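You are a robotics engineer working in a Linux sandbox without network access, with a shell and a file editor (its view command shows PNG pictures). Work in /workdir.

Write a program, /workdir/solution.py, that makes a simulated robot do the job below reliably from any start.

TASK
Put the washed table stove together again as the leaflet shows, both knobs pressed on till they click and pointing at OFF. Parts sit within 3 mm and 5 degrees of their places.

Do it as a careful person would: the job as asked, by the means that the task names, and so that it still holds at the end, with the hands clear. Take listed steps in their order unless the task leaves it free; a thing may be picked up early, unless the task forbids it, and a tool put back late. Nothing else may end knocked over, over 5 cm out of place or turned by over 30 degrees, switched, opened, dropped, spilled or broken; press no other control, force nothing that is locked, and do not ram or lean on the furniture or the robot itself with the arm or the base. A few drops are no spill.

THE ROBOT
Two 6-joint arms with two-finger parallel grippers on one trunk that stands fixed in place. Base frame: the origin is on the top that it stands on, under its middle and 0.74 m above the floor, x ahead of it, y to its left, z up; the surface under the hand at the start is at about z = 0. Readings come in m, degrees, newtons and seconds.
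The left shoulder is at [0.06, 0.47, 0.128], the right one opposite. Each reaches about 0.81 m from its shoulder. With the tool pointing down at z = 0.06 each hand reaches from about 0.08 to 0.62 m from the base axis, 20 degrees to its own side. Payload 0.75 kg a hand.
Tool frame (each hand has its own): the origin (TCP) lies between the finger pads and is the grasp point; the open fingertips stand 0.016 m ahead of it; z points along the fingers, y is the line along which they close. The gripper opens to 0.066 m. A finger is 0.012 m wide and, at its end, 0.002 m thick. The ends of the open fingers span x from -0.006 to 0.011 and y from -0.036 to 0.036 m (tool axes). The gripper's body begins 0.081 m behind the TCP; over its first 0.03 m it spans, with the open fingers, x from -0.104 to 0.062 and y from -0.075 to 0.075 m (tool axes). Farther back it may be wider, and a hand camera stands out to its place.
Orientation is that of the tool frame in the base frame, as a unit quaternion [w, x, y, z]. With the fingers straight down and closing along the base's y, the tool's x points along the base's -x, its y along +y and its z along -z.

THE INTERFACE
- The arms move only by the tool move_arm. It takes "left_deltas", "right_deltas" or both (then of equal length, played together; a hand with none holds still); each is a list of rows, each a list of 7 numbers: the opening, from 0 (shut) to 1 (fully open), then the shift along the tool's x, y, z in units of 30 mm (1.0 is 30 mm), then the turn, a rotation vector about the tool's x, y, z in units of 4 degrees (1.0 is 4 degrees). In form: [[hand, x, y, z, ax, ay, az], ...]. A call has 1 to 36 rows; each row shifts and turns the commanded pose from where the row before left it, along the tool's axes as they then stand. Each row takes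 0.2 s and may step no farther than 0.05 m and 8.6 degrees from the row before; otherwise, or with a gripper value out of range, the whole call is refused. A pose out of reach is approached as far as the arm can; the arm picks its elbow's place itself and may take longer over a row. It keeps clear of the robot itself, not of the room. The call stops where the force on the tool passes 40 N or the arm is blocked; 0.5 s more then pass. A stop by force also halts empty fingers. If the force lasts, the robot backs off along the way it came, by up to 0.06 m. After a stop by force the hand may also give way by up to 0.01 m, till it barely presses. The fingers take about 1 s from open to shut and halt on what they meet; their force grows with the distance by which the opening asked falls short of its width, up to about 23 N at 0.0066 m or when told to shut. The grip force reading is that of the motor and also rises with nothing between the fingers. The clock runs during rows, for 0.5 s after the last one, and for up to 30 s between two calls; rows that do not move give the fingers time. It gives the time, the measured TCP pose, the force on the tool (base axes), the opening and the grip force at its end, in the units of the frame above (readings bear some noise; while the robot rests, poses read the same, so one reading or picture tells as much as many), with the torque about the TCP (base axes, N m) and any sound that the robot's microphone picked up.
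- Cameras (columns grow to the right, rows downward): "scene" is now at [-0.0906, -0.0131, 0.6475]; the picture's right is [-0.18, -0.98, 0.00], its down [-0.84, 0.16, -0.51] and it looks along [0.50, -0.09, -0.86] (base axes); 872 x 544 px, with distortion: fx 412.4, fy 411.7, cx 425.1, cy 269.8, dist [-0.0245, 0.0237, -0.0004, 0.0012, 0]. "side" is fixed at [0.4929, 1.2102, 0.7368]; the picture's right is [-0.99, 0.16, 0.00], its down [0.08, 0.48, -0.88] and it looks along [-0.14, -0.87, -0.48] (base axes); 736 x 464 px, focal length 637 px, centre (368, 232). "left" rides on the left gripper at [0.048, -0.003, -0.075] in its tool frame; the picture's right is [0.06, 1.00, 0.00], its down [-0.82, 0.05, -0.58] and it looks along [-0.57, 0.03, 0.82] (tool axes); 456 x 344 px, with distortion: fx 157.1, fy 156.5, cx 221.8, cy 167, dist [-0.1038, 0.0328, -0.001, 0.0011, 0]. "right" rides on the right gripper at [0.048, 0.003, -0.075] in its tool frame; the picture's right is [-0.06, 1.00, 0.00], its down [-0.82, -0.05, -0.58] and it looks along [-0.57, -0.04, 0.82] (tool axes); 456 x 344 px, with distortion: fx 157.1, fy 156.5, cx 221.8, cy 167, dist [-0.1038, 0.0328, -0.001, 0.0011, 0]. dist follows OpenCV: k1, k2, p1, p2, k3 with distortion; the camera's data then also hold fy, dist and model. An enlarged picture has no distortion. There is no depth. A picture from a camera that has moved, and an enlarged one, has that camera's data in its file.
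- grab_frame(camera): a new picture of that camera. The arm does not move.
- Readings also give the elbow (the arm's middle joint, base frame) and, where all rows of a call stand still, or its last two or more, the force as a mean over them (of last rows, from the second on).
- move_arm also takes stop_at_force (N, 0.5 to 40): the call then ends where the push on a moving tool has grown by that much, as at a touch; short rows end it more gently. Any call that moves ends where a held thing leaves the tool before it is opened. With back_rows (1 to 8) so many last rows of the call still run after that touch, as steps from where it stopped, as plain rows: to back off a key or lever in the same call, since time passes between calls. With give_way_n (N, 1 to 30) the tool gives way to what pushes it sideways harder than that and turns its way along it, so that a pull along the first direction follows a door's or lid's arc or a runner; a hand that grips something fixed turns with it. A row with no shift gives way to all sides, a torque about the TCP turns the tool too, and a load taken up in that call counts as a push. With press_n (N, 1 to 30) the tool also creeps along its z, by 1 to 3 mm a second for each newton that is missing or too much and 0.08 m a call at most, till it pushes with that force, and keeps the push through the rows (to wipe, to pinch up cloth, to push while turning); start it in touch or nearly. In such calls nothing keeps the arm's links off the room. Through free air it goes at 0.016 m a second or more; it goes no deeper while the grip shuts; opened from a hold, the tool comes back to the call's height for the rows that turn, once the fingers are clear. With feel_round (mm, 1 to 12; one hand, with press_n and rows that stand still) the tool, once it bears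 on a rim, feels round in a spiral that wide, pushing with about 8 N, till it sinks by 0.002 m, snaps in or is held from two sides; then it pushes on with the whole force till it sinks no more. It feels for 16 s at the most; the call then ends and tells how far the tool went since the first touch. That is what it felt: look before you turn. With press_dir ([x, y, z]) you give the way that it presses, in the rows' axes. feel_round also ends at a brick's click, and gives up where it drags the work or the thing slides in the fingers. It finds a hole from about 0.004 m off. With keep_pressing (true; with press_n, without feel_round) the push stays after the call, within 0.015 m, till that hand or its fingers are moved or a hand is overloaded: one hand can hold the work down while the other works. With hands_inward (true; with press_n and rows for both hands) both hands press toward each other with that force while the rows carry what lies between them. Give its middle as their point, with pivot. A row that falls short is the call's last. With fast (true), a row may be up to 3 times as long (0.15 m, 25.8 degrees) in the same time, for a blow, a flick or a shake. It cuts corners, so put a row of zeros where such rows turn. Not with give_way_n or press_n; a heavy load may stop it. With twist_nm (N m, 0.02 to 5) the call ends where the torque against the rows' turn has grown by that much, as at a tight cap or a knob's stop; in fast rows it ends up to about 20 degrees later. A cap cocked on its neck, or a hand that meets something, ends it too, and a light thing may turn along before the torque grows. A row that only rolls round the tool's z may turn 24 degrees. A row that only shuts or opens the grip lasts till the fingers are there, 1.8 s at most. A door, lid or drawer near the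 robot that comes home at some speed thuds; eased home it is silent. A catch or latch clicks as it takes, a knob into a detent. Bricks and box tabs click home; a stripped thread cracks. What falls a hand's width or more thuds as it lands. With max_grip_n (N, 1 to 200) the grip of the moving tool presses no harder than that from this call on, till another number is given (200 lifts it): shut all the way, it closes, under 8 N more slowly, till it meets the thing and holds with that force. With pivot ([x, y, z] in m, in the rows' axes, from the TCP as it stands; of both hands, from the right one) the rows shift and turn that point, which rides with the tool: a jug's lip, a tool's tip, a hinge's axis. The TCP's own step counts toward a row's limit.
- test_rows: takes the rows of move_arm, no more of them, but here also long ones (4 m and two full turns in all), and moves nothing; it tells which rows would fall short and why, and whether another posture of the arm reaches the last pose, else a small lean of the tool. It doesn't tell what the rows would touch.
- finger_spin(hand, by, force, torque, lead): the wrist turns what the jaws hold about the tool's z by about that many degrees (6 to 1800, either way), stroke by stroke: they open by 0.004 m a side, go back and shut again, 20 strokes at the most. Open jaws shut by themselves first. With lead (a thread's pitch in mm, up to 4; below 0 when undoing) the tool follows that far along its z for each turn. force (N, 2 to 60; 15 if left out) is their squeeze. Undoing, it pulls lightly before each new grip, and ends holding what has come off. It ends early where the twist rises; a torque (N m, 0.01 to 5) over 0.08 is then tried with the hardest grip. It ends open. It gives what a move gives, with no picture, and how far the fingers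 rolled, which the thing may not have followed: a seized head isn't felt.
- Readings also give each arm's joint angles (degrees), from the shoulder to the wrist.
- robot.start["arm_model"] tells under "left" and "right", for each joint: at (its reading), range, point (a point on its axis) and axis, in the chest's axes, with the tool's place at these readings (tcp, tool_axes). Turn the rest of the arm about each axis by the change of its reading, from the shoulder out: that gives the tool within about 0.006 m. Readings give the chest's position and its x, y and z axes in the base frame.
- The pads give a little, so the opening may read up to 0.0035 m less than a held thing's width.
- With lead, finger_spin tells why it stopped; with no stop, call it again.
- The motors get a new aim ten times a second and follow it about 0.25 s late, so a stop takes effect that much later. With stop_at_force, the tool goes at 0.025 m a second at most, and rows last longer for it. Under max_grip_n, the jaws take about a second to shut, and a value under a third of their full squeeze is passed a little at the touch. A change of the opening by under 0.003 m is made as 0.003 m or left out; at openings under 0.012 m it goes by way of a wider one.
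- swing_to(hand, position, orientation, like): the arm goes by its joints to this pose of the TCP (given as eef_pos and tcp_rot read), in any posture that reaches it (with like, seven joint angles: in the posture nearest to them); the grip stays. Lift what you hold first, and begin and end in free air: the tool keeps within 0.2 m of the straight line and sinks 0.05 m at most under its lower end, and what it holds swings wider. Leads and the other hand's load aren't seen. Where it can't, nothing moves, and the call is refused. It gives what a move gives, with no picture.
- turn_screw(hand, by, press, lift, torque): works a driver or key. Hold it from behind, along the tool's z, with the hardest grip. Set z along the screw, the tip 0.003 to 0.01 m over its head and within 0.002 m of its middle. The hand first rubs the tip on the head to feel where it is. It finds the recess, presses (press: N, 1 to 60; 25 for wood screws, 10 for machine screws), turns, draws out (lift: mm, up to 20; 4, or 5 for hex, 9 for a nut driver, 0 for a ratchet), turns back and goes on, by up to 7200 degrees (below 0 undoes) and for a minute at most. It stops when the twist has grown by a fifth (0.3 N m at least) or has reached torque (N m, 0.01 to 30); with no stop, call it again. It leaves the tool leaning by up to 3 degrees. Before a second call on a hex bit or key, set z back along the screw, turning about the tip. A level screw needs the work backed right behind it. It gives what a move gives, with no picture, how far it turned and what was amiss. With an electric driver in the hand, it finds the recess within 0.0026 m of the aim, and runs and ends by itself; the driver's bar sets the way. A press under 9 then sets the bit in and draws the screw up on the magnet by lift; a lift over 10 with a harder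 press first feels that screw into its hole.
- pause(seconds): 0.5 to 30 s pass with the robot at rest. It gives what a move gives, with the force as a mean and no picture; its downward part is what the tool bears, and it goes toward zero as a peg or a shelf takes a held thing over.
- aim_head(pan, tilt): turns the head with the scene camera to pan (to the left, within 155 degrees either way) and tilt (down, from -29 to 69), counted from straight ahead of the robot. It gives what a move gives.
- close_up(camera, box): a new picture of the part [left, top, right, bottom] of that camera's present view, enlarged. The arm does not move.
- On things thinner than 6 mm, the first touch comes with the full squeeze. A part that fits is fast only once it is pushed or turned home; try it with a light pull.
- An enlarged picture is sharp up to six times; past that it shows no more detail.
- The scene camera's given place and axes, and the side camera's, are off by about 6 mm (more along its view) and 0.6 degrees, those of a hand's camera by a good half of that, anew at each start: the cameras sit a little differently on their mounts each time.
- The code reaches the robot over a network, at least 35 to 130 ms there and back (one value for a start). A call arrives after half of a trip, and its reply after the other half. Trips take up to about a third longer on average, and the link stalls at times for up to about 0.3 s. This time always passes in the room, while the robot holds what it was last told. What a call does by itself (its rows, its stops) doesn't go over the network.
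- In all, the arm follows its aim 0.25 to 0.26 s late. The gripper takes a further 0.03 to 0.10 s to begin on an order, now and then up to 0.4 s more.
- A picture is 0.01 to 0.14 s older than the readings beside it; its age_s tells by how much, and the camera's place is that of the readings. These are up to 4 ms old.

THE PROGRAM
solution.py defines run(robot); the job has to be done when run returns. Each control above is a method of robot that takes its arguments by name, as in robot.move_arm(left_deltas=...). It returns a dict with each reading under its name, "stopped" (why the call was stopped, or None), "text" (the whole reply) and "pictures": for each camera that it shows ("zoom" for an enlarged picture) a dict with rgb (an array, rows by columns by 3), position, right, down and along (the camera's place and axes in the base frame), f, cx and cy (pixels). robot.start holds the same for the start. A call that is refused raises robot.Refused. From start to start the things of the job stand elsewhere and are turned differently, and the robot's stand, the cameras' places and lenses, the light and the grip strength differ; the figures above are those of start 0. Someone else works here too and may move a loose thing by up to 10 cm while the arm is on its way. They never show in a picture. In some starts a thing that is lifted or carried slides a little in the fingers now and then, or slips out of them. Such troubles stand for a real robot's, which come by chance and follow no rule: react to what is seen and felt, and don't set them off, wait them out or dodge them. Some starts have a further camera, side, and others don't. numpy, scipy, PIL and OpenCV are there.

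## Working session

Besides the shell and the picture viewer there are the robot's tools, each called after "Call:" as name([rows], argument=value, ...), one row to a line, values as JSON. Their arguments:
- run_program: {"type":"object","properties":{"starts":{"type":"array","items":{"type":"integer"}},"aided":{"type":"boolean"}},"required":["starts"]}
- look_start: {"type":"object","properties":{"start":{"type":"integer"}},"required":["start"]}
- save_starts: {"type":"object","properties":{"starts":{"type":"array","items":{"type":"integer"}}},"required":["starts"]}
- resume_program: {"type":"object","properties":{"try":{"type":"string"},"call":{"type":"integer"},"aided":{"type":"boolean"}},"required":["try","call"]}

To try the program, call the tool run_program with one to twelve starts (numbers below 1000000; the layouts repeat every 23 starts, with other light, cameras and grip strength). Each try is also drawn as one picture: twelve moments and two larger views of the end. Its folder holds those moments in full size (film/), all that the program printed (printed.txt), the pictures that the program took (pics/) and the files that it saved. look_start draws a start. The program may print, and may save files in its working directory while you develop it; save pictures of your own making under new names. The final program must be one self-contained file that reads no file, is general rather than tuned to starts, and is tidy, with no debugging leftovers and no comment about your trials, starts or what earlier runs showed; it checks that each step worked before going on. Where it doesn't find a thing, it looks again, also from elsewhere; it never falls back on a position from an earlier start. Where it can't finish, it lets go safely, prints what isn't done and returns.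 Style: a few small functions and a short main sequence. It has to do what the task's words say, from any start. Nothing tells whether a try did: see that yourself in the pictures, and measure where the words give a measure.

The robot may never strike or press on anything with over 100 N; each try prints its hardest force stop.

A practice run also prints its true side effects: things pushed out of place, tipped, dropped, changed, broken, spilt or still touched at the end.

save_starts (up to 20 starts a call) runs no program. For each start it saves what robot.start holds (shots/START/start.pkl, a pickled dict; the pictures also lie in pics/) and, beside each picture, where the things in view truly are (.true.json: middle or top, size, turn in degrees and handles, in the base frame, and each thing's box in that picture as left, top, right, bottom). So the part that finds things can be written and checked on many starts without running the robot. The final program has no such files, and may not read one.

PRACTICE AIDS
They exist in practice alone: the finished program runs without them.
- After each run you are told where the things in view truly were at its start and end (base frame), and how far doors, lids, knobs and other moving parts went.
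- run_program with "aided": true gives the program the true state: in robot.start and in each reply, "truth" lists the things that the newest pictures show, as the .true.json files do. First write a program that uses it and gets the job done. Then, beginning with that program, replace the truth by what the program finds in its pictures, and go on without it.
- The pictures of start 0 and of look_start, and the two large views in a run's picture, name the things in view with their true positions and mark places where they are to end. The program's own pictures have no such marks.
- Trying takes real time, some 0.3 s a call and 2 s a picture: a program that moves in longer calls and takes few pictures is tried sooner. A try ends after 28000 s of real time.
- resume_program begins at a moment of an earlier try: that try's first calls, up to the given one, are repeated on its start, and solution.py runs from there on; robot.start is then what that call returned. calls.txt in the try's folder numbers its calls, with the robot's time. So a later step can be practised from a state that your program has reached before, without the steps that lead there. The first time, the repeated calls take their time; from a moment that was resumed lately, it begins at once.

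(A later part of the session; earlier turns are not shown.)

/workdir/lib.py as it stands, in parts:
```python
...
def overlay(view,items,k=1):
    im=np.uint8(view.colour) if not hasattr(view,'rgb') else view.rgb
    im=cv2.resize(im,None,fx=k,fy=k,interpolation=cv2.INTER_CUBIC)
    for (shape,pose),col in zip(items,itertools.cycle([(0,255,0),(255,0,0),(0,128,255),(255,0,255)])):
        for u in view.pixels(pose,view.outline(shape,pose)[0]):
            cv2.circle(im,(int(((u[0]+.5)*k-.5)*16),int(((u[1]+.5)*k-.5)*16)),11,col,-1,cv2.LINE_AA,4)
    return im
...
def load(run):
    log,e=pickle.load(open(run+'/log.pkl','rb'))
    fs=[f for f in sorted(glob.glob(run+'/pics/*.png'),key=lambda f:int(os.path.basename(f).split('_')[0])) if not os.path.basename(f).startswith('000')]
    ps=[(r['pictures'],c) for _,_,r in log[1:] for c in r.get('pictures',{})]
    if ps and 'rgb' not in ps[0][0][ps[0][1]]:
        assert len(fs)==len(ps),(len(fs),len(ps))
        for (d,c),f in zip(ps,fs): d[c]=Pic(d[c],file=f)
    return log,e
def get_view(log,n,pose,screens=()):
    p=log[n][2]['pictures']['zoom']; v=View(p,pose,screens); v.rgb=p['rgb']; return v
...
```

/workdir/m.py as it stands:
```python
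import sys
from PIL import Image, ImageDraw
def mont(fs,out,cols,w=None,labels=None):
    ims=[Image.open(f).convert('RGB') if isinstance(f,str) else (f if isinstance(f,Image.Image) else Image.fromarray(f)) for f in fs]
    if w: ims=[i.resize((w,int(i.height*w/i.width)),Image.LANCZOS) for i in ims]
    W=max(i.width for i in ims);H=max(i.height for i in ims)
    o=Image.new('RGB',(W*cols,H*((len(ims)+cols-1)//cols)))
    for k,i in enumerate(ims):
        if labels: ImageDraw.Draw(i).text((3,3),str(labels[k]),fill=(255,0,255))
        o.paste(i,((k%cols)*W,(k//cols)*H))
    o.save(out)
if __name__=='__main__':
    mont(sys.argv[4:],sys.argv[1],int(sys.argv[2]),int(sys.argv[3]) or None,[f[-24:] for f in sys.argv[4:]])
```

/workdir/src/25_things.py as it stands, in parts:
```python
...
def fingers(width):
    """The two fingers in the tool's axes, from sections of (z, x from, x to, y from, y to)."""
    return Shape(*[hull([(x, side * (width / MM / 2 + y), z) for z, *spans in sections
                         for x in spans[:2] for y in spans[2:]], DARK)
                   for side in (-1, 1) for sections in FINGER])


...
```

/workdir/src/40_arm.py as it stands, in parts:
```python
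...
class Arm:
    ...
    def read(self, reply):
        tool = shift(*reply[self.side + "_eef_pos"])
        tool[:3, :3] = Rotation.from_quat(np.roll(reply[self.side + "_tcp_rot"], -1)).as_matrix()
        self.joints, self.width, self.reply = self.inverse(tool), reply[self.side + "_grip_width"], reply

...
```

```bash
cd /workdir && cat t9.py rec.py trace.py; for s in 48 39 52 53 54 55 56 57; do echo == $s; grep -E 'fingers|calib' runs/019_start$s/printed.txt | cut -c1-170; done
```

```text
def main(robot):
    bench=Bench(robot); withdraw(bench); calibrate_head(bench); survey(bench)
    for arm in bench.arms: calibrate(bench,arm)
    STATES[now()]=state(bench); rng=np.random.default_rng(int(abs(bench.stove[0,3])*1e6)); out=[]
    order=sorted(bench.parts,key=lambda p:p.kind.shape.reach)
    for part in order:
      if part.kind.name=='pan stand' and rng.random()<0.6: continue
      for attempt in range(2):
        try:
            costs=grasp_costs(bench,part,part.pose,part.kind.turns); move=best_move(bench,part,costs,costs*0,part.pose); arm=move.arm
            if move.cost>4: break
            if not approach(bench,move): raise Trouble('moved')
            pick(bench,move); lean=rng.uniform(10,55)*rng.choice([-1,1]); h=rng.uniform(60,130)
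            tools=[raised(part.pose@inv(arm.hold),h-part.pose[2,3]/MM)@turn('y',s*lean) for s in (1,-1)]
            c=bench.costs(arm,[[t] for t in tools],OPEN,part)
            if c.min()<np.inf: bench.travel(arm,tools[c.argmin()])
            where=(arm.tool@arm.hold)[:3,3]; tl=tilt(arm.tool@arm.hold)
            arm.grip(OPEN); arm.load=None; arm.retreat(raised(arm.tool,30)); bench.parts.remove(part); bench.park(arm)
            bench.head.look(patch(where[:2],(0.4,0.4),40))
            T=[t for t in robot.truth if t['name']==part.kind.name and all(norm(t['centre'][:2]-p.pose[:2,3])>0.01 for p in bench.parts if p.kind is part.kind)]
            if not T: note('DROP',part.kind.name,'lost'); break
            t=min(T,key=lambda t:norm(t['centre'][:2]-where[:2]))
            note('DROP',part.kind.name,f'h {where[2]*1000:.0f} tilt {tl:.0f} ->',t['tilt'],'moved',round(norm(t['centre'][:2]-where[:2])*1000),'z',t['centre'][2],t['foot_top_z'])
            part.pose=shift(*t['centre'][:2],t['foot_top_z'][0])@turn('z',t['yaw']); bench.parts.append(part)
            if t['tilt']<10 and t['foot_top_z'][0]<0.003 and part.kind.shape.reach<0.04: continue
            if t['tilt']<10: break
            rec=dict(name=part.kind.name,t=t,head=[],hand=[]); out.append(rec)
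            cell=CELLS[norm(CELLS-t['centre'][:2],axis=1).argmin()]
            for pts in (patch(cell,CELL+0.24,40),surround(part.pose,part.kind.shape.reach+0.02,0.02)):
                v=bench.head.look(pts); rec['head'].append((now(),v.pose))
            fake=Part(KINDS[1],level(part.pose,part.pose[2,3]+0.015)); bench.parts.remove(part)
            costs=grasp_costs(bench,fake,fake.pose,ROUND); move=best_move(bench,fake,costs,costs*0,fake.pose); arm=move.arm; bench.parts.append(part)
            if move.cost<6:
                tool=fake.pose@move.take; bench.travel(arm,arm.entry(tool))
                for d in (None,25):
                    if d: arm.glide(backed(tool,d),12)
                    v=arm.look(surround(part.pose,part.kind.shape.reach+0.015,0.025)); rec['hand'].append((now(),v.pose,arm.tool,arm.width))
                arm.retreat(arm.entry(tool)); bench.park(arm)
            break
        except Trouble as e:
            note('skip',part.kind.name,e)
            if part in bench.parts and any(a.load is part for a in bench.arms): pass
            try: withdraw(bench)
            except Trouble: return
            break
        finally: pickle.dump(out,open('drops.pkl','wb'))

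import pickle, time, traceback
class Rec:
    """dev only: records every call"""
    def __init__(s, robot):
        s._r=robot; s.start=robot.start; s.Refused=robot.Refused; s.log=[('start',{},robot.start)]; s.truth=[]
    def __getattr__(s, name):
        def call(**k):
            if len(s.log)>1000: raise RuntimeError('dev cap on calls')
            try: r=getattr(s._r,name)(**k)
            except s.Refused as e:
                s.log.append((name,k,dict(refused=str(e)))); raise
            r.setdefault('pictures',{}); r.setdefault('stopped',None); slim=dict(r); slim['pictures']={c:{a:b for a,b in p.items() if a!='rgb'} for c,p in r['pictures'].items()}
            s.log.append((name,k,slim))
            if r['pictures']: s.truth=r.get('truth') or []
            heard=[l for l in r['text'].split('\n') if l.startswith('heard')]
            if heard or r['stopped']: print(f'[{len(s.log)-1}] !!',heard,r['stopped'],flush=True)
            return r
        return call
    def save(s, **extra):
        pickle.dump((s.log,extra),open('log.pkl','wb'))
def truth_pose(t, z=None):
    P=shift(t['centre'][0],t['centre'][1],t['foot_top_z'][0] if z is None else z)@turn('z',t['yaw'])
    return P@shift(y=-.0135) if t['name']=='table stove' else P
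np.set_printoptions(precision=1,suppress=True,linewidth=170,floatmode='fixed',sign=' ')
# dev only: logging wrappers
import sys
LOG=[]; ROB=[None]; STATES={}; TRACK=[]; VERBOSE=False
def now(): return len(ROB[0].log)-1
def note(*a): print(f"[{now()}]",*a,flush=True)
_fit=fit; _View=View.__init__
def _init(self,picture,*a,**k):
    _View(self,picture,*a,**k); self.n=now()
View.__init__=_init
def shape_name(shape):
    for k in KINDS:
        if k.shape is shape: return k.name
    return {id(STOVE):'stove',id(BODY):'body',id(LEAFLET):'leaflet'}.get(id(shape),'fingers')
def versus(name,pose):
    T=[t for t in ROB[0].truth if t['name']==name]
    if not T: return ''
    t=min(T,key=lambda t:norm(t['centre'][:2]-pose[:2,3])); k=[k for k in KINDS if k.name==name][0]
    c=carry(pose,np.array([[0,0,t['size'][2]/2]]))[0]
    return f"err {(c-t['centre'])*1000} tilt {tilt(pose):.1f}/{t['tilt']}"+(f" yaw {wrap(heading(pose)-t['yaw'],360/k.turns):.1f}" if k.turns<5 else '')
def fit(view,shape,pose,spread):
    m=_fit(view,shape,pose,spread); caller=sys._getframe(1).f_code.co_name; up=sys._getframe(2).f_code.co_name
    if {'scan','recognise','find_stove','find_fingers','calibrate'}&{caller,up}: return m
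    name='fingers' if caller=='find_fingers' else 'stove'; LOG.append((view.n,name,view.pose.copy(),pose,m.pose,m.share,m.count,spread))
    note('  fit',name,f'{m.share:.2f} {m.count}',untwist(inv(pose)@m.pose),'at',np.round(m.pose[:3,3]*1000).astype(int),f'{heading(m.pose):.1f}')
    return m
_recognise=recognise; _measure=measure; SHARES=[]
def recognise(view,kind,pose,spread):
    m=_recognise(view,kind,pose,spread); LOG.append((view.n,kind.name,view.pose.copy(),pose,m.pose,m.share,m.count,spread)); SHARES.append(m)
    if sys._getframe(1).f_code.co_name=='find_parts': note('  see',kind.name,f'{m.share:.2f} {m.count}','at',np.round(m.pose[:3,3]*1000).astype(int),versus(kind.name,m.pose))
    return m
def measure(bench,arm,part,pose,*doubts,**kw):
    SHARES.clear(); p=_measure(bench,arm,part,pose,*doubts,**kw); q=pose if p is None else p; who=sys._getframe(1).f_code.co_name
    d=untwist(inv(arm.tool)@q@inv(pose)@arm.tool) if who=='check_hold' else untwist(inv(pose)@q)
    note(' ',{'seat':'rest','check_hold':'hold'}.get(who,who),part.kind.name,'/'.join(f'{m.share:.2f}'+'*'*(m.pose is p) for m in SHARES),d,'at',np.round(q[:3,3]*1000).astype(int),versus(part.kind.name,q),'FAILED' if p is None else '')
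    return p
_ff=Arm.find_fingers; _cal=Arm.calibrate
def ff(self):
    g=_ff(self); c,m=max(g,key=lambda g:g[0]); LOG.append((now(),'fingers',self.tool@self.mount,self.tool,self.tool@self.mount@inv(m),c,0,None))
    note('  fingers',f'{c:.2f}',untwist(self.mount@inv(m))); return g
def cal(self,S):
    _cal(self,S); note('  calib',self.side,len(S),self.offsets,untwist(self.origin),'res',np.abs(untwist(np.array([self.mount@inv(c)@self.tool_at(q) for q,c in S]))).max(0))
Arm.find_fingers=ff; Arm.calibrate=cal
_lower=lower
def lower(arm,tool,start,end):
    ok=_lower(arm,tool,start,end)
    if not ok: note('  blocked',arm.load.kind.name,(arm.tool-tool)[:3,3]*1000)
    return ok
ARM_KEYS=('offsets','origin','bias','way','opening','hold','command','mount')
def state(b):
    return dict(stove=b.stove,parts=[(KINDS.index(p.kind),p.pose,p.seat) for p in b.parts],head=b.head.mount,room=[p for _,p in b.room],clutter=b.clutter.data,
      arms=[dict({k:getattr(a,k) for k in ARM_KEYS},load=None if a.load is None else b.parts.index(a.load)) for a in b.arms])
def restore(b,st):
    b.stove=st['stove']; b.parts=[Part(KINDS[k],p,s) for k,p,s in st['parts']]; b.head.mount=st['head']
    b.room=list(zip((LEAFLET,CORNER),st['room'])); b.clutter=KDTree(st['clutter'])
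    for a,d in zip(b.arms,st['arms']):
        for k,v in d.items(): setattr(a,k,(None if v is None else b.parts[v]) if k=='load' else v)
_follow=Arm.follow
def follow(self,path,free=True):
    q0,b0,w0=self.joints,self.bias,self.way
    try: _follow(self,path,free)
    finally:
        TRACK.append(dict(n=now(),side=self.side,q0=q0,goal=path[-1],q=self.joints,cmd=self.command,bias=b0,way0=w0,way=self.way,free=free,load=self.load and self.load.kind.name,path=np.array(path)))
        if VERBOSE or not free: note('    move',len(path),(self.tool-self.tool_at(path[-1]))[:3,3]*1000,'F',np.array(self.reply[self.side+'_ft_force']),f'w {self.width*1000:.1f}')
Arm.follow=follow
_next_move=next_move; _survey=survey; _carry_out=carry_out
def next_move(b,kind):
    STATES[now()]=state(b); t=time.process_time(); m=_next_move(b,kind)
    note('====',kind.name,m.arm.side,f'cost {m.cost:.1f} grasp',kind.grasps.index(m.grasp),'seat',m.seat,'from',np.round(m.part.pose[:3,3]*1000),f'cpu {time.process_time()-t:.1f}'); return m
def survey(b):
    t=time.process_time(); _survey(b); STATES[now()]=state(b)
    note('SURVEY missing',[k.name for k in KINDS if b.missing(k)],'corner',b.room[1][1][:2,3]*1000,f'cpu {time.process_time()-t:.0f}')
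_run=run
def run(robot):
    robot=ROB[0]=Rec(robot); t=time.time()
    try: (globals().get('main') or _run)(robot)
    except Exception: traceback.print_exc(file=sys.stdout)
    finally: robot.save(fits=LOG,states=STATES,track=TRACK); note(f'END real {time.time()-t:.0f} cpu {time.process_time():.0f}'); print('\n'*3000)
== 48
[110]   fingers 0.62 [ 1.2  4.3  3.1  0.2  0.7 -0.4]
[111]   calib left 1 [-0.2  0.1  0.0  0.9  0.5  0.6] [ 0.7 -0.8  0.0  0.0  0.0 -0.1] res [ 0.0  0.0  0.0  0.0  0.0  0.0]
[113]   fingers 0.50 [-0.0  0.0  0.1 -0.0  0.1  0.0]
[114]   calib left 2 [-0.3  0.0  0.1  0.9  0.5  0.4] [ 1.5 -0.8  0.0  0.0  0.0 -0.2] res [ 0.2  0.2  0.1  0.1  0.1  0.0]
[116]   fingers 0.47 [  3.9   3.1 -11.9   0.1   0.1   1.4]
[117]   calib left 3 [-0.3  0.0  0.1  1.0  0.4  0.6] [ 0.6 -1.0  0.1  0.0  0.0 -0.1] res [ 0.3  0.3  0.1  0.2  0.4  0.0]
[120]   fingers 0.58 [-1.9 -4.5  3.4  0.0 -0.1 -0.2]
[121]   calib right 1 [-1.2 -0.0 -0.0  2.5  1.4  0.1] [ 1.2 -0.0  0.1 -0.0  0.0  0.0] res [ 0.0  0.0  0.0  0.0  0.0  0.0]
[123]   fingers 0.48 [-0.0 -0.0  0.1 -0.1  0.0 -0.0]
[124]   calib right 2 [-0.9 -0.2  0.2  2.5  1.3  0.7] [ 3.3 -1.1  0.0  0.0  0.0  0.2] res [ 0.1  0.2  0.1  0.1  0.1  0.0]
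[126]   fingers 0.57 [-0.0 -0.0  0.1 -0.1 -0.0 -0.0]
[127]   calib right 3 [-0.9 -0.2  0.2  2.5  1.2  0.7] [ 3.1 -1.2  0.1  0.0  0.0  0.2] res [ 0.1  0.2  0.1  0.1  0.2  0.1]
== 39
[114]   fingers 0.52 [ 2.4  4.6 -0.8 -0.1  0.2  0.3]
[115]   calib left 1 [ 1.0  0.3  0.1  1.2  3.3 -0.7] [ 2.0 -3.4  0.1  0.0  0.0 -0.1] res [ 0.0  0.0  0.0  0.0  0.0  0.0]
[117]   fingers 0.59 [ 0.1  0.0 -0.3  0.0  0.1  0.1]
[118]   calib left 2 [ 0.5 -0.2  0.6  1.2  3.5 -1.5] [ 5.8 -3.6  0.0 -0.0  0.0 -0.4] res [ 0.3  0.2  0.3  0.0  0.0  0.0]
[120]   fingers 0.61 [ 0.0 -0.1 -0.0  0.0  0.1 -0.0]
[121]   calib left 3 [ 0.2 -0.2  0.6  1.1  3.5 -1.9] [ 7.7 -2.1  0.0 -0.0  0.0 -0.6] res [ 0.2  0.4  0.4  0.3  0.2  0.1]
[124]   fingers 0.70 [-2.2  3.3  1.8 -0.1  0.4 -0.2]
[125]   calib right 1 [ 0.4  0.1  0.3 -0.3 -0.6 -3.0] [ 0.8 -1.8 -0.1  0.0  0.0  0.1] res [ 0.0  0.0  0.0  0.0  0.0  0.0]
[127]   fingers 0.64 [-0.0 -0.0  0.0 -0.0  0.2 -0.1]
[128]   calib right 2 [ 0.3  0.0  0.4 -0.5 -0.6 -3.1] [ 0.3 -0.6 -0.2  0.0  0.0  0.0] res [ 0.1  0.1  0.2  0.2  0.2  0.0]
[130]   fingers 0.65 [-0.0 -0.0  0.0 -0.0  0.2 -0.1]
[131]   calib right 3 [ 0.5 -0.1  0.5 -0.4 -0.7 -2.8] [ 1.4 -1.8 -0.1  0.0  0.0  0.1] res [ 0.3  0.3  0.1  0.1  0.3  0.0]
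== 52
[110]   fingers 0.57 [ 1.7 -3.1 -1.0  0.1  0.4  0.0]
[111]   calib left 1 [-1.2  0.1 -0.1  3.7 -0.1 -0.5] [-1.1 -3.0  0.0  0.0 -0.0 -0.0] res [ 0.0  0.0  0.0  0.0  0.0  0.0]
[113]   fingers 0.76 [  3.7  -3.6 -11.4  -0.1  -0.0  -1.4]
[114]   calib left 2 [ 0.7 -0.5 -1.3  3.8  1.6  1.0] [-16.2  -8.4   0.5   0.0  -0.1   0.9] res [ 0.9  1.2  0.1  0.2  0.2  0.1]
[116]   fingers 0.59 [-3.7  3.2 11.3 -0.3  0.1  1.1]
[117]   calib left 3 [-1.4 -0.7 -1.0  3.9  1.6 -1.8] [-3.9 -4.7  0.5  0.0 -0.0  0.2] res [ 5.4  1.1  0.3  0.1  0.2  0.1]
[120]   fingers 0.55 [-0.4  1.4  3.6  0.0  0.2 -0.1]
[121]   calib right 1 [-0.5 -0.0  0.2  0.9 -0.2  0.3] [-0.4 -1.3 -0.1  0.0  0.0 -0.1] res [ 0.0  0.0  0.0  0.0  0.0  0.0]
[123]   fingers 0.60 [ 0.0  0.0 -0.2 -0.0  0.1  0.0]
[124]   calib right 2 [-0.4  0.0  0.1  0.9  0.0  0.4] [-0.2 -0.8 -0.2  0.0  0.0 -0.1] res [ 0.4  0.4  0.2  0.1  0.1  0.0]
[126]   fingers 0.52 [-0.0  0.1  0.0  0.0  0.0  0.1]
[127]   calib right 3 [ 0.0 -0.1  0.2  0.9  0.1  1.0] [ 1.5 -1.9 -0.3  0.0  0.0  0.1] res [ 0.3  0.5  0.2  0.1  0.1  0.0]
[169] skip knob bezel the fingers do not get down to the knob bezel
[249] skip drip dish the fingers do not get down to the drip dish
== 53
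[110]   fingers 0.75 [-2.8  1.0  2.0  0.0  0.1  0.3]
[111]   calib left 1 [-0.7  0.2  0.1  2.5  0.2 -0.2] [-0.2 -1.9 -0.0  0.0 -0.0 -0.0] res [ 0.0  0.0  0.0  0.0  0.0  0.0]
[113]   fingers 0.55 [-0.0  0.1  0.0 -0.0  0.0  0.0]
[114]   calib left 2 [-0.7  0.2  0.1  2.5  0.2 -0.3] [-0.0 -1.9  0.0  0.0 -0.0 -0.1] res [ 0.1  0.1  0.1  0.1  0.1  0.0]
[116]   fingers 0.63 [-0.1  0.0  0.2  0.1  0.1  0.0]
[117]   calib left 3 [-0.7  0.2  0.1  2.5  0.2 -0.2] [-0.4 -1.9  0.0  0.0 -0.0 -0.0] res [ 0.1  0.1  0.1  0.1  0.1  0.0]
[120]   fingers 0.68 [ 0.3 -2.0  2.7 -0.4 -0.1  0.2]
[121]   calib right 1 [-0.3  0.1  0.1  1.2  0.2  0.2] [ 0.4  0.4 -0.0 -0.0  0.0  0.0] res [ 0.0  0.0  0.0  0.0  0.0  0.0]
[123]   fingers 0.59 [ 0.0  0.0 -0.1 -0.0  0.0 -0.0]
[124]   calib right 2 [-0.2  0.1  0.1  1.2  0.1  0.1] [ 0.3  0.3 -0.1  0.0  0.0  0.0] res [ 0.2  0.2  0.1  0.1  0.1  0.0]
[126]   fingers 0.61 [ 0.0  0.0 -0.1 -0.0 -0.0  0.0]
[127]   calib right 3 [-0.3  0.2  0.1  1.2 -0.0 -0.0] [-0.5  0.5  0.0 -0.0  0.0 -0.1] res [ 0.1  0.3  0.3  0.1  0.2  0.0]
[267] skip large flame cap the fingers do not get down to the large flame cap
== 54
[110]   fingers 0.68 [ 3.6  0.9 -0.1  0.3  0.1 -0.1]
[111]   calib left 1 [ 0.1  0.3  0.2  0.9  1.4  2.1] [ 3.1 -1.6  0.0  0.0  0.0 -0.3] res [ 0.0  0.0  0.0  0.0  0.0  0.0]
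[113]   fingers 0.58 [ 0.0  0.1 -0.1  0.1  0.0  0.0]
[114]   calib left 2 [ 0.4 -0.0  0.6  0.9  1.4  2.5] [ 2.4 -4.5 -0.1 -0.0 -0.0 -0.2] res [ 0.1  0.2  0.3  0.0  0.1  0.1]
[116]   fingers 0.58 [ 0.0  0.0 -0.0  0.2  0.0  0.0]
[117]   calib left 3 [ 0.3 -0.0  0.6  0.9  1.4  2.5] [ 2.6 -4.4 -0.1  0.0 -0.0 -0.2] res [ 0.1  0.2  0.3  0.0  0.1  0.1]
[120]   fingers 0.70 [-0.9  2.5  0.1 -0.1  0.1 -0.4]
[121]   calib right 1 [-0.6  0.1  0.1  0.6  0.4  2.7] [-1.1  0.9 -0.0 -0.0 -0.0 -0.1] res [ 0.0  0.0  0.0  0.0  0.0  0.0]
[123]   fingers 0.62 [-0.0 -0.0  0.1 -0.1  0.1 -0.1]
[124]   calib right 2 [-0.2 -0.1  0.3  0.4  0.4  3.4] [ 0.9 -0.3 -0.0  0.0  0.0  0.1] res [ 0.1  0.2  0.0  0.1  0.1  0.0]
[126]   fingers 0.55 [ 0.0  0.0  0.1 -0.0  0.1 -0.0]
[127]   calib right 3 [-0.2 -0.1  0.3  0.5  0.4  3.4] [ 1.2 -0.4 -0.0  0.0  0.0  0.1] res [ 0.2  0.2  0.1  0.1  0.2  0.1]
== 55
[110]   fingers 0.68 [-0.7 -1.7  6.8  0.2 -0.2  0.2]
[111]   calib left 1 [ 0.1 -0.0  0.1 -0.2 -0.4 -0.0] [-0.4  1.0 -0.1 -0.0  0.0  0.1] res [ 0.0  0.0  0.0  0.0  0.0  0.0]
[113]   fingers 0.58 [-0.0  0.1 -0.0  0.1 -0.1  0.1]
[114]   calib left 2 [-0.0 -0.3  0.4 -0.1 -0.4 -0.4] [ 0.8  0.4 -0.2 -0.0  0.0 -0.1] res [ 0.1  0.1  0.2  0.1  0.1  0.1]
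[116]   fingers 0.49 [-0.0  0.0  0.1  0.1  0.1 -0.0]
[117]   calib left 3 [-0.0 -0.3  0.4 -0.1 -0.5 -0.4] [ 0.7  0.7 -0.1 -0.0  0.0 -0.1] res [ 0.1  0.2  0.3  0.1  0.1  0.1]
[120]   fingers 0.65 [ 6.8 -0.9 -0.8 -0.1  0.4 -0.0]
[121]   calib right 1 [-0.9  0.2  0.1 -0.9  3.4 -5.4] [ 5.2  0.6  0.2 -0.0  0.0  0.3] res [ 0.0  0.0  0.0  0.0  0.0  0.0]
[123]   fingers 0.55 [ 0.0 -0.1 -0.1 -0.1  0.1 -0.0]
[124]   calib right 2 [-0.6 -0.1  0.4 -0.9  3.4 -5.0] [ 7.5  0.8  0.1  0.0  0.0  0.5] res [ 0.3  0.4  0.2  0.1  0.0  0.0]
[126]   fingers 0.57 [-0.0 -0.0  0.1 -0.0  0.0  0.0]
[127]   calib right 3 [-0.4 -0.2  0.6 -0.9  3.3 -4.7] [ 8.7  0.0  0.1  0.0  0.0  0.6] res [ 0.4  0.5  0.2  0.1  0.1  0.1]
== 56
[112]   fingers 0.54 [ 2.5 -0.7  2.1  0.1  0.3  0.2]
[113]   calib left 1 [-0.8  0.4  0.2  3.2  1.7  4.4] [ 3.4 -2.7  0.1  0.0  0.0 -0.4] res [ 0.0  0.0  0.0  0.0  0.0  0.0]
[115]   fingers 0.64 [ 0.1  0.1 -0.2  0.0  0.1  0.1]
[116]   calib left 2 [-0.7  0.3  0.3  3.3  1.8  4.6] [ 3.2 -4.0  0.1  0.0  0.0 -0.4] res [ 0.2  0.3  0.1  0.1  0.1  0.0]
[118]   fingers 0.59 [-0.0 -0.0  0.1  0.1 -0.0  0.0]
[119]   calib left 3 [-0.7  0.3  0.2  3.2  1.7  4.6] [ 3.4 -3.5  0.1  0.0  0.0 -0.4] res [ 0.2  0.3  0.1  0.3  0.2  0.0]
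[122]   fingers 0.63 [-3.8 -0.3 -2.3  0.0  0.0 -0.3]
[123]   calib right 1 [-0.5  0.2  0.1 -1.0  2.2 -1.3] [ 3.1  0.9  0.1 -0.0  0.0  0.2] res [ 0.0  0.0  0.0  0.0  0.0  0.0]
[125]   fingers 0.60 [-0.0 -0.1  0.0 -0.1 -0.0 -0.1]
[126]   calib right 2 [-0.2 -0.1  0.3 -1.1  2.2 -0.9] [ 4.9  0.3 -0.0  0.0  0.0  0.4] res [ 0.2  0.3  0.2  0.1  0.1  0.0]
[128]   fingers 0.55 [-0.0 -0.0  0.1 -0.0 -0.1 -0.0]
[129]   calib right 3 [-0.1 -0.0  0.3 -1.1  2.3 -0.7] [ 5.5 -0.4 -0.0  0.0  0.0  0.4] res [ 0.3  0.3  0.4  0.2  0.1  0.0]
[149] skip stove knob the fingers do not get down to the stove knob
== 57
[112]   fingers 0.59 [-1.2 -1.9  4.6  0.1 -0.1  0.3]
[113]   calib left 1 [ 0.8  0.1  0.1 -2.1  0.3 -3.8] [-1.2 -1.5 -0.0  0.0 -0.0  0.1] res [ 0.0  0.0  0.0  0.0  0.0  0.0]
[115]   fingers 0.65 [  3.7  -3.2 -11.0  -0.1   0.0  -1.3]
[116]   calib left 2 [ 2.9 -0.0 -1.5 -2.1  2.1 -1.8] [-15.2  -9.9   0.6   0.1  -0.1   1.3] res [ 0.5  0.9  0.4  0.1  0.1  0.2]
[118]   fingers 0.43 [ 0.2  5.4  2.9 -0.2  0.1  0.4]
[119]   calib left 3 [ 0.6 -0.2 -1.3 -2.0  2.0 -5.1] [-3.1 -1.1  0.7  0.1 -0.0  0.3] res [ 5.8  1.5  0.6  0.1  0.1  0.2]
[122]   fingers 0.51 [-3.4  2.2  4.1 -0.3  0.2 -0.1]
[123]   calib right 1 [-1.3  0.1  0.0  0.5  2.6  0.2] [ 2.1  1.3  0.2 -0.0  0.0  0.1] res [ 0.0  0.0  0.0  0.0  0.0  0.0]
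[125]   fingers 0.58 [-0.0  0.0 -0.0 -0.0  0.1 -0.0]
[126]   calib right 2 [-1.3  0.1 -0.0  0.6  2.7  0.1] [ 2.1  1.6  0.1 -0.0  0.0  0.1] res [ 0.1  0.1  0.1  0.0  0.1  0.0]
[128]   fingers 0.54 [ 0.0 -0.0 -0.1 -0.1 -0.0 -0.1]
[129]   calib right 3 [-0.9 -0.1  0.3  0.6  2.6  0.7] [ 4.8  0.0  0.1 -0.0  0.0  0.3] res [ 0.4  0.6  0.2  0.1  0.1  0.1]
```

```bash
cd /workdir && for s in 48 39 52 53 54 55 56 57; do echo == $s; grep -E '!!|skip|DROP|Trace|Error|END' runs/019_start$s/printed.txt | cut -c1-150; done
```

```text
== 48
[141] !! ['heard: thud'] None
[145] DROP stove knob h 100 tilt 1 -> 0 moved 1 z 0.014 [0.0, 0.028]
[159] !! ['heard: thud'] None
[163] DROP stove knob h 126 tilt 39 -> 88 moved 183 z 0.018 [0.0, 0.036]
[169] !! [] stopped in row 24 (left hand): the force on the tool passed its limit at 40 N (the readings are from after the stop); the commanded pose i
[169] skip stove knob the left arm was held up (stopped in row 24 (left hand): the force on the tool passed its limit at 40 N (the readings are from a
[180] !! [] stopped in row 25 (left hand): the force on the tool passed its limit at 40 N (the readings are from after the stop); the commanded pose i
[180] skip small burner crown the left arm was held up (stopped in row 25 (left hand): the force on the tool passed its limit at 40 N (the readings ar
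[207] DROP knob bezel h 119 tilt 37 -> 0 moved 4 z 0.004 [0.0, 0.009]
[225] DROP knob bezel h 65 tilt 33 -> 0 moved 4 z 0.004 [0.0, 0.009]
[227] !! [] stopped in row 23 (left hand): the force on the tool passed its limit at 40 N (the readings are from after the stop); the commanded pose i
[227] skip knob bezel the left arm was held up (stopped in row 23 (left hand): the force on the tool passed its limit at 40 N (the readings are from a
[238] !! [] stopped in row 30 (left hand): the force on the tool passed its limit at 40 N (the readings are from after the stop); the commanded pose i
[238] skip small flame cap the left arm was held up (stopped in row 30 (left hand): the force on the tool passed its limit at 40 N (the readings are f
[265] DROP large burner crown h 70 tilt 20 -> 0 moved 8 z 0.011 [0.0, 0.022]
[283] DROP large burner crown h 100 tilt 49 -> 0 moved 2 z 0.011 [0.0, 0.022]
[301] DROP large flame cap h 90 tilt 50 -> 180 moved 100 z 0.005 [0.0, 0.01]
[323] DROP drip dish h 79 tilt 39 -> 0 moved 8 z 0.007 [0.0, 0.014]
[326] skip drip dish the left arm cannot go there
[337] !! [] stopped in row 26 (right hand): the force on the tool passed its limit at 40 N (the readings are from after the stop); the commanded pose 
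[337] skip pan stand the right arm was held up (stopped in row 26 (right hand): the force on the tool passed its limit at 40 N (the readings are from 
[346] END real 863 cpu 96
== 39
[134] !! [] stopped in row 24 (left hand): the force on the tool passed its limit at 40 N (the readings are from after the stop); the commanded pose i
[134] skip stove knob the left arm was held up (stopped in row 24 (left hand): the force on the tool passed its limit at 40 N (the readings are from a
[161] DROP stove knob h 61 tilt 19 -> 0 moved 32 z 0.014 [0.0, 0.028]
[175] !! ['heard: thud'] None
[179] DROP stove knob h 89 tilt 37 -> 88 moved 56 z 0.018 [0.0, 0.036]
[186] skip small burner crown the left arm cannot go there
[213] DROP knob bezel h 86 tilt 27 -> 0 moved 9 z 0.004 [0.0, 0.009]
[231] DROP knob bezel h 80 tilt 50 -> 0 moved 60 z 0.004 [0.0, 0.009]
[233] !! [] stopped in row 24 (left hand): the force on the tool passed its limit at 40 N (the readings are from after the stop); the commanded pose i
[233] skip knob bezel the left arm was held up (stopped in row 24 (left hand): the force on the tool passed its limit at 40 N (the readings are from a
[245] skip small flame cap the small flame cap is not where it was
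[272] DROP large burner crown h 69 tilt 42 -> 0 moved 41 z 0.011 [0.0, 0.022]
[276] skip large burner crown the left arm was held up (None)
[290] skip large flame cap the large flame cap is not where it was
[302] skip drip dish the left arm cannot go there
[329] DROP drip dish h 93 tilt 27 -> 0 moved 22 z 0.007 [0.0, 0.014]
[329] END real 805 cpu 95
== 52
[130] skip stove knob the left arm was held up (None)
[141] skip stove knob the stove knob is not where it was
[152] !! [] stopped in row 26 (left hand): the force on the tool passed its limit at 40 N (the readings are from after the stop); the commanded pose i
[152] skip small burner crown the left arm was held up (stopped in row 26 (left hand): the force on the tool passed its limit at 40 N (the readings ar
[169] skip knob bezel the fingers do not get down to the knob bezel
[180] !! [] stopped in row 27 (left hand): the force on the tool passed its limit at 40 N (the readings are from after the stop); the commanded pose i
[180] skip knob bezel the left arm was held up (stopped in row 27 (left hand): the force on the tool passed its limit at 40 N (the readings are from a
[191] !! [] stopped in row 24 (left hand): the force on the tool passed its limit at 40 N (the readings are from after the stop); the commanded pose i
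[191] skip small flame cap the left arm was held up (stopped in row 24 (left hand): the force on the tool passed its limit at 40 N (the readings are f
[208] !! [] stopped in row 4 (left hand): the force on the tool passed its limit at 42 N (the readings are from after the stop); the commanded pose is
[208] skip large burner crown the left arm was held up (stopped in row 4 (left hand): the force on the tool passed its limit at 42 N (the readings are
[220] skip large flame cap the left arm cannot go there
[232] skip drip dish the left arm cannot go there
[249] skip drip dish the fingers do not get down to the drip dish
[260] !! [] stopped in row 25 (left hand): the force on the tool passed its limit at 47 N (the readings are from after the stop); the commanded pose i
[260] skip pan stand the left arm was held up (stopped in row 25 (left hand): the force on the tool passed its limit at 47 N (the readings are from af
[269] END real 705 cpu 88
== 53
[131] !! [] stopped in row 9 (left hand): the force on the tool passed its limit at 40 N (the readings are from after the stop); the commanded pose is
[131] skip stove knob the left arm was held up (stopped in row 9 (left hand): the force on the tool passed its limit at 40 N (the readings are from af
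[144] skip stove knob the left arm cannot go there
[156] skip small burner crown the small burner crown is not where it was
[183] DROP knob bezel h 73 tilt 52 -> 180 moved 72 z 0.004 [0.0, 0.009]
[189] !! [] stopped in row 26 (left hand): the force on the tool passed its limit at 40 N (the readings are from after the stop); the commanded pose i
[189] skip knob bezel the left arm was held up (stopped in row 26 (left hand): the force on the tool passed its limit at 40 N (the readings are from a
[200] !! [] stopped in row 31 (left hand): the force on the tool passed its limit at 40 N (the readings are from after the stop); the commanded pose i
[200] skip small flame cap the left arm was held up (stopped in row 31 (left hand): the force on the tool passed its limit at 40 N (the readings are f
[227] DROP large burner crown h 104 tilt 12 -> 0 moved 3 z 0.011 [0.0, 0.022]
[232] skip large burner crown the large burner crown is not where it was
[259] DROP large flame cap h 95 tilt 39 -> 0 moved 29 z 0.005 [0.0, 0.01]
[267] skip large flame cap the fingers do not get down to the large flame cap
[279] skip drip dish the left arm cannot go there
[306] DROP drip dish h 99 tilt 9 -> 0 moved 9 z 0.007 [0.0, 0.014]
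[308] !! [] stopped in row 25 (left hand): the force on the tool passed its limit at 40 N (the readings are from after the stop); the commanded pose i
[308] skip pan stand the left arm was held up (stopped in row 25 (left hand): the force on the tool passed its limit at 40 N (the readings are from af
[317] END real 803 cpu 94
== 54
[130] !! [] stopped in row 26 (left hand): the force on the tool passed its limit at 40 N (the readings are from after the stop); the commanded pose i
[130] skip stove knob the left arm was held up (stopped in row 26 (left hand): the force on the tool passed its limit at 40 N (the readings are from a
[157] DROP stove knob h 79 tilt 18 -> 127 moved 85 z 0.013 [-0.01, 0.036]
[164] skip small burner crown the small burner crown is not where it was
[175] !! [] stopped in row 27 (left hand): the force on the tool passed its limit at 40 N (the readings are from after the stop); the commanded pose i
[175] skip knob bezel the left arm was held up (stopped in row 27 (left hand): the force on the tool passed its limit at 40 N (the readings are from a
[198] !! ['heard: thud'] None
[202] DROP knob bezel h 132 tilt 39 -> 0 moved 34 z 0.004 [0.0, 0.009]
[220] DROP knob bezel h 70 tilt 49 -> 0 moved 42 z 0.004 [0.0, 0.009]
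[222] !! [] stopped in row 25 (left hand): the force on the tool passed its limit at 41 N (the readings are from after the stop); the commanded pose i
[222] skip small flame cap the left arm was held up (stopped in row 25 (left hand): the force on the tool passed its limit at 41 N (the readings are f
[245] !! ['heard: thud'] None
[249] DROP large burner crown h 116 tilt 55 -> 0 moved 21 z 0.011 [0.0, 0.022]
[255] skip large burner crown the left arm was held up (None)
[282] DROP large flame cap h 98 tilt 52 -> 180 moved 124 z 0.005 [0.0, 0.01]
[289] skip drip dish the left arm cannot go there
[316] DROP drip dish h 70 tilt 24 -> 0 moved 10 z 0.007 [0.0, 0.014]
[318] !! [] stopped in row 26 (left hand): the force on the tool passed its limit at 40 N (the readings are from after the stop); the commanded pose i
[318] skip pan stand the left arm was held up (stopped in row 26 (left hand): the force on the tool passed its limit at 40 N (the readings are from af
[327] END real 833 cpu 93
== 55
[131] skip stove knob the left arm cannot go there
[141] skip stove knob the left arm has no free way
[152] skip small burner crown the small burner crown is not where it was
[165] skip knob bezel the left arm was held up (None)
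[176] !! [] stopped in row 25 (left hand): the force on the tool passed its limit at 40 N (the readings are from after the stop); the commanded pose i
[176] skip knob bezel the left arm was held up (stopped in row 25 (left hand): the force on the tool passed its limit at 40 N (the readings are from a
[187] !! [] stopped in row 25 (left hand): the force on the tool passed its limit at 40 N (the readings are from after the stop); the commanded pose i
[187] skip small flame cap the left arm was held up (stopped in row 25 (left hand): the force on the tool passed its limit at 40 N (the readings are f
[214] DROP large burner crown h 79 tilt 18 -> 0 moved 10 z 0.011 [0.0, 0.022]
[232] DROP large burner crown h 125 tilt 13 -> 0 moved 10 z 0.011 [0.0, 0.022]
[250] DROP large flame cap h 87 tilt 55 -> 180 moved 115 z 0.005 [0.0, 0.01]
[257] skip drip dish the left arm cannot go there
[284] DROP drip dish h 65 tilt 15 -> 0 moved 5 z 0.007 [0.0, 0.014]
[284] END real 728 cpu 96
== 56
[132] !! [] stopped in row 23 (left hand): the force on the tool passed its limit at 40 N (the readings are from after the stop); the commanded pose i
[132] skip stove knob the left arm was held up (stopped in row 23 (left hand): the force on the tool passed its limit at 40 N (the readings are from a
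[149] skip stove knob the fingers do not get down to the stove knob
[170] !! [] stopped in row 7 (left hand): the held thing left the tool; the commanded pose is now the measured one
[170] skip small burner crown the left arm was held up (stopped in row 7 (left hand): the held thing left the tool; the commanded pose is now the meas
[181] !! [] stopped in row 26 (left hand): the force on the tool passed its limit at 40 N (the readings are from after the stop); the commanded pose i
[181] skip knob bezel the left arm was held up (stopped in row 26 (left hand): the force on the tool passed its limit at 40 N (the readings are from a
[204] !! ['heard: thud'] None
[208] DROP knob bezel h 116 tilt 55 -> 180 moved 66 z 0.004 [0.0, 0.009]
[215] skip small flame cap the small flame cap is not where it was
[238] !! ['heard: thud'] None
[242] DROP large burner crown h 126 tilt 25 -> 0 moved 53 z 0.011 [0.0, 0.022]
[255] !! ['heard: thud'] None
[259] DROP large burner crown h 111 tilt 0 -> 0 moved 5 z 0.011 [0.0, 0.022]
[277] DROP large flame cap h 103 tilt 54 -> 180 moved 127 z 0.005 [0.0, 0.01]
[284] skip drip dish the left arm cannot go there
[311] DROP drip dish h 100 tilt 16 -> 0 moved 4 z 0.007 [0.0, 0.014]
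[311] END real 806 cpu 94
== 57
[133] skip stove knob moved
[144] !! [] stopped in row 23 (left hand): the force on the tool passed its limit at 40 N (the readings are from after the stop); the commanded pose i
[144] skip stove knob the left arm was held up (stopped in row 23 (left hand): the force on the tool passed its limit at 40 N (the readings are from a
[155] !! [] stopped in row 26 (left hand): the force on the tool passed its limit at 47 N (the readings are from after the stop); the commanded pose i
[155] skip small burner crown the left arm was held up (stopped in row 26 (left hand): the force on the tool passed its limit at 47 N (the readings ar
[157] !! [] stopped in row 3 (left hand): the force on the tool passed its limit at 40 N (the readings are from after the stop); the commanded pose is
[157] END real 476 cpu 83
```

```bash
cd /workdir && cat lib.py sh2.py a45.py; ls runs/019_start53; head -c 1500 runs/019_start53/calls.txt
```

```text
import glob,sys,pickle,os
for f in sorted(glob.glob('/workdir/src/[0-9]*.py')): exec(compile(open(f).read(),f,'exec'))
exec(open('/workdir/rec.py').read())
from m import mont
def note(*a): print(*a)
def overlay(view,items,k=1):
    im=np.uint8(view.colour) if not hasattr(view,'rgb') else view.rgb
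    im=cv2.resize(im,None,fx=k,fy=k,interpolation=cv2.INTER_CUBIC)
    for (shape,pose),col in zip(items,itertools.cycle([(0,255,0),(255,0,0),(0,128,255),(255,0,255)])):
        for u in view.pixels(pose,view.outline(shape,pose)[0]):
            cv2.circle(im,(int(((u[0]+.5)*k-.5)*16),int(((u[1]+.5)*k-.5)*16)),11,col,-1,cv2.LINE_AA,4)
    return im
class Pic(dict):
    def __missing__(s,k): return cv2.imread(s['file'])[...,::-1].copy()
def load(run):
    log,e=pickle.load(open(run+'/log.pkl','rb'))
    fs=[f for f in sorted(glob.glob(run+'/pics/*.png'),key=lambda f:int(os.path.basename(f).split('_')[0])) if not os.path.basename(f).startswith('000')]
    ps=[(r['pictures'],c) for _,_,r in log[1:] for c in r.get('pictures',{})]
    if ps and 'rgb' not in ps[0][0][ps[0][1]]:
        assert len(fs)==len(ps),(len(fs),len(ps))
        for (d,c),f in zip(ps,fs): d[c]=Pic(d[c],file=f)
    return log,e
def get_view(log,n,pose,screens=()):
    p=log[n][2]['pictures']['zoom']; v=View(p,pose,screens); v.rgb=p['rgb']; return v
SHAPES={**{k.name:k.shape for k in KINDS},'stove':STOVE,'body':BODY,'leaflet':LEAFLET}
def show_calls(run,ns,out='v/a.png',cols=3,w=608):
    log,e=load(run); ims=[]
    for n in ns:
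        F=[f for f in e['fits'] if f[0]==n and f[1] in SHAPES]
        if F: v=get_view(log,n,F[0][2]); ims.append(overlay(v,[(SHAPES[f[1]],f[4]) for f in F],2 if v.size[0]<600 else 1))
        else: ims.append(log[n][2]['pictures']['zoom']['rgb'])
    mont(ims,out,cols,w,ns)
class R: pass
def bench_at(run,n=None):
    log,e=load(run); r=R(); r.start=log[0][2]; b=Bench(r); st=e['states'][max(e['states']) if n is None else n]
    b.stove=st['stove']; b.parts=[Part(KINDS[k],p,s) for k,p,s in st['parts']]; b.head.mount=st['head']
    b.room=list(zip((LEAFLET,CORNER),st['room'])); b.clutter=KDTree(st['clutter'])
    for a,d in zip(b.arms,st['arms']):
        for k,v in d.items(): setattr(a,k,(None if v is None else b.parts[v]) if k=='load' else v)
    return b,log,e
def all_truth(log,upto=None):
    T={}
    for n,k,r in log[:upto]:
        for t in (r.get('truth') or []): T[t['name'],tuple(t['centre'])]=t
    return list(T.values())
exec(open('/workdir/lib.py').read())
# sh2.py run:n ...  best (green) and first (red) fit
ims=[];C={}
for a in sys.argv[1:]:
    r,s,n=a.split(':'); n=int(n); run=f'runs/{r}_start{s}'
    if run not in C: C[run]=load(run)
    log,e=C[run]; F=[f for f in e['fits'] if f[0]==n and f[1] in SHAPES]
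    if not F: ims.append(log[n][2]['pictures']['zoom']['rgb']); continue
    B=max(F,key=lambda f:f[5]); v=get_view(log,n,F[0][2]); v.rgb=np.uint8(255*(v.rgb/255)**0.6)
    ims.append(overlay(v,[(SHAPES[f[1]],f[4]) for f in ([B] if B is F[0] else [B,F[0]])],2 if v.size[0]<600 else 1))
mont(ims,'v/a.png',3,608,sys.argv[1:])
exec(open('/workdir/lib.py').read())
def contrast(view,shape,pose):
    points,along,out,tone=view.outline(shape,pose); px,ac=view.normals(pose,points,along,out)
    a,b=np.log(view.sample(view.colour,np.array([px+2*ac,px-2*ac]))+30).mean(2)
    return np.mean((a-b)*tone)
for run in sorted(glob.glob('runs/01[468]*')):
    if not os.path.exists(run+'/log.pkl'): continue
    log,e=load(run)
    for F in [f for f in e['fits'] if f[1]=='fingers']:
        v=get_view(log,F[0],F[2]); sh=fingers(0.066)
        ms=[fit(v,sh,F[3]@twist([x,y,z,0,0,0]),(3,3,3,.4,.4,.4)) for x in (0,) for y in (-4,0,4) for z in (-6,0,6)]
        ms=[refine(v,sh,m.pose,(5,4,6,.4,.4,.4),F[3]) for m in ms]
        cs=[contrast(v,sh,m.pose) for m in ms]; k=np.argmax(cs); d=untwist(inv(F[4])@ms[k].pose)
        alt=[(round(c,2),round(m.share,2)) for c,m in zip(cs,ms) if norm(untwist(inv(ms[k].pose)@m.pose)[:3])>1.5]
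        print(run[5:],F[0],f'{cs[k]:.2f} {ms[k].share:.2f}',untwist(inv(F[3])@ms[k].pose),'DIFF' if norm(d[:3])>1 else '',len(alt),max(alt,default=''))
calls.txt
drops.pkl
film
film.png
log.pkl
pics
printed.txt
solution.py
1 1.2 s move_arm
2 2.0 s swing_to
3 3.2 s move_arm
4 5.9 s move_arm
5 7.1 s move_arm
6 7.9 s swing_to
7 9.1 s move_arm
8 10.6 s move_arm
9 11.8 s aim_head
10 11.9 s close_up
11 15.1 s aim_head
12 15.2 s close_up
13 17.0 s aim_head
14 17.1 s close_up
15 19.2 s aim_head
16 19.4 s close_up
17 21.4 s aim_head
18 21.5 s close_up
19 23.6 s aim_head
20 23.7 s close_up
21 25.6 s aim_head
22 25.7 s close_up
23 28.9 s aim_head
24 29.1 s close_up
25 31.2 s aim_head
26 31.3 s close_up
27 32.5 s aim_head
28 32.6 s close_up
29 34.2 s aim_head
30 34.3 s close_up
31 36.1 s aim_head
32 36.2 s close_up
33 37.6 s aim_head
34 37.8 s close_up
35 40.2 s aim_head
36 40.3 s close_up
37 41.7 s aim_head
38 41.8 s close_up
39 43.2 s aim_head
40 43.3 s close_up
41 44.8 s aim_head
42 44.9 s close_up
43 46.3 s aim_head
44 46.4 s close_up
45 48.5 s aim_head
46 48.6 s close_up
47 49.9 s aim_head
48 50.0 s close_up
49 51.4 s aim_head
50 51.5 s close_up
51 52.8 s aim_head
52 52.9 s close_up
53 54.3 s aim_head
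54 54.4 s close_up
55 78.2 s aim_head
56 78.3 s close_up
57 80.3 s aim_head
58 80.5 s close_up
59 84.1 s aim_head
60 84.2 s close_up
61 86.7 s aim_head
62 86.8 s close_up
63 88.5 s aim_head
64 88.6 s close_up
65 90.7 s aim_head
66 90.8 s close_up
67 96.9 s aim_head
68 97.0 s close_up
69 99.4 s aim_head
70 99.5 s close_up
71 101.8 s aim_head
72 102.0 s close_up
73 104.2 s aim_head
74 104.2 s close_up
75 108.1 s aim_head
76 108.2 s close_up
77 109.7 s aim_head
78 109.8 s close_up
79 111.8 s aim_head
80 112
```

```bash
cd /workdir && cat > a49.py <<'E'
exec(open('/workdir/lib.py').read())
ims=[];names=[]
for s,ns in ((57,(112,115,118)),(52,(110,113,116))):
    log,e=load(f'runs/019_start{s}')
    for F in [f for f in e['fits'] if f[1]=='fingers' and f[0] in ns]:
        v=get_view(log,F[0],F[2]); v.rgb=np.uint8(255*(v.rgb/255)**0.6)
        ims.append(overlay(v,[(fingers(0.066),F[4])],2)); names.append(f'{s}:{F[0]} {F[5]:.2f}')
mont(ims,'v/a.png',3,608,names)
E
python3 a49.py
```

```text
(no output)
```

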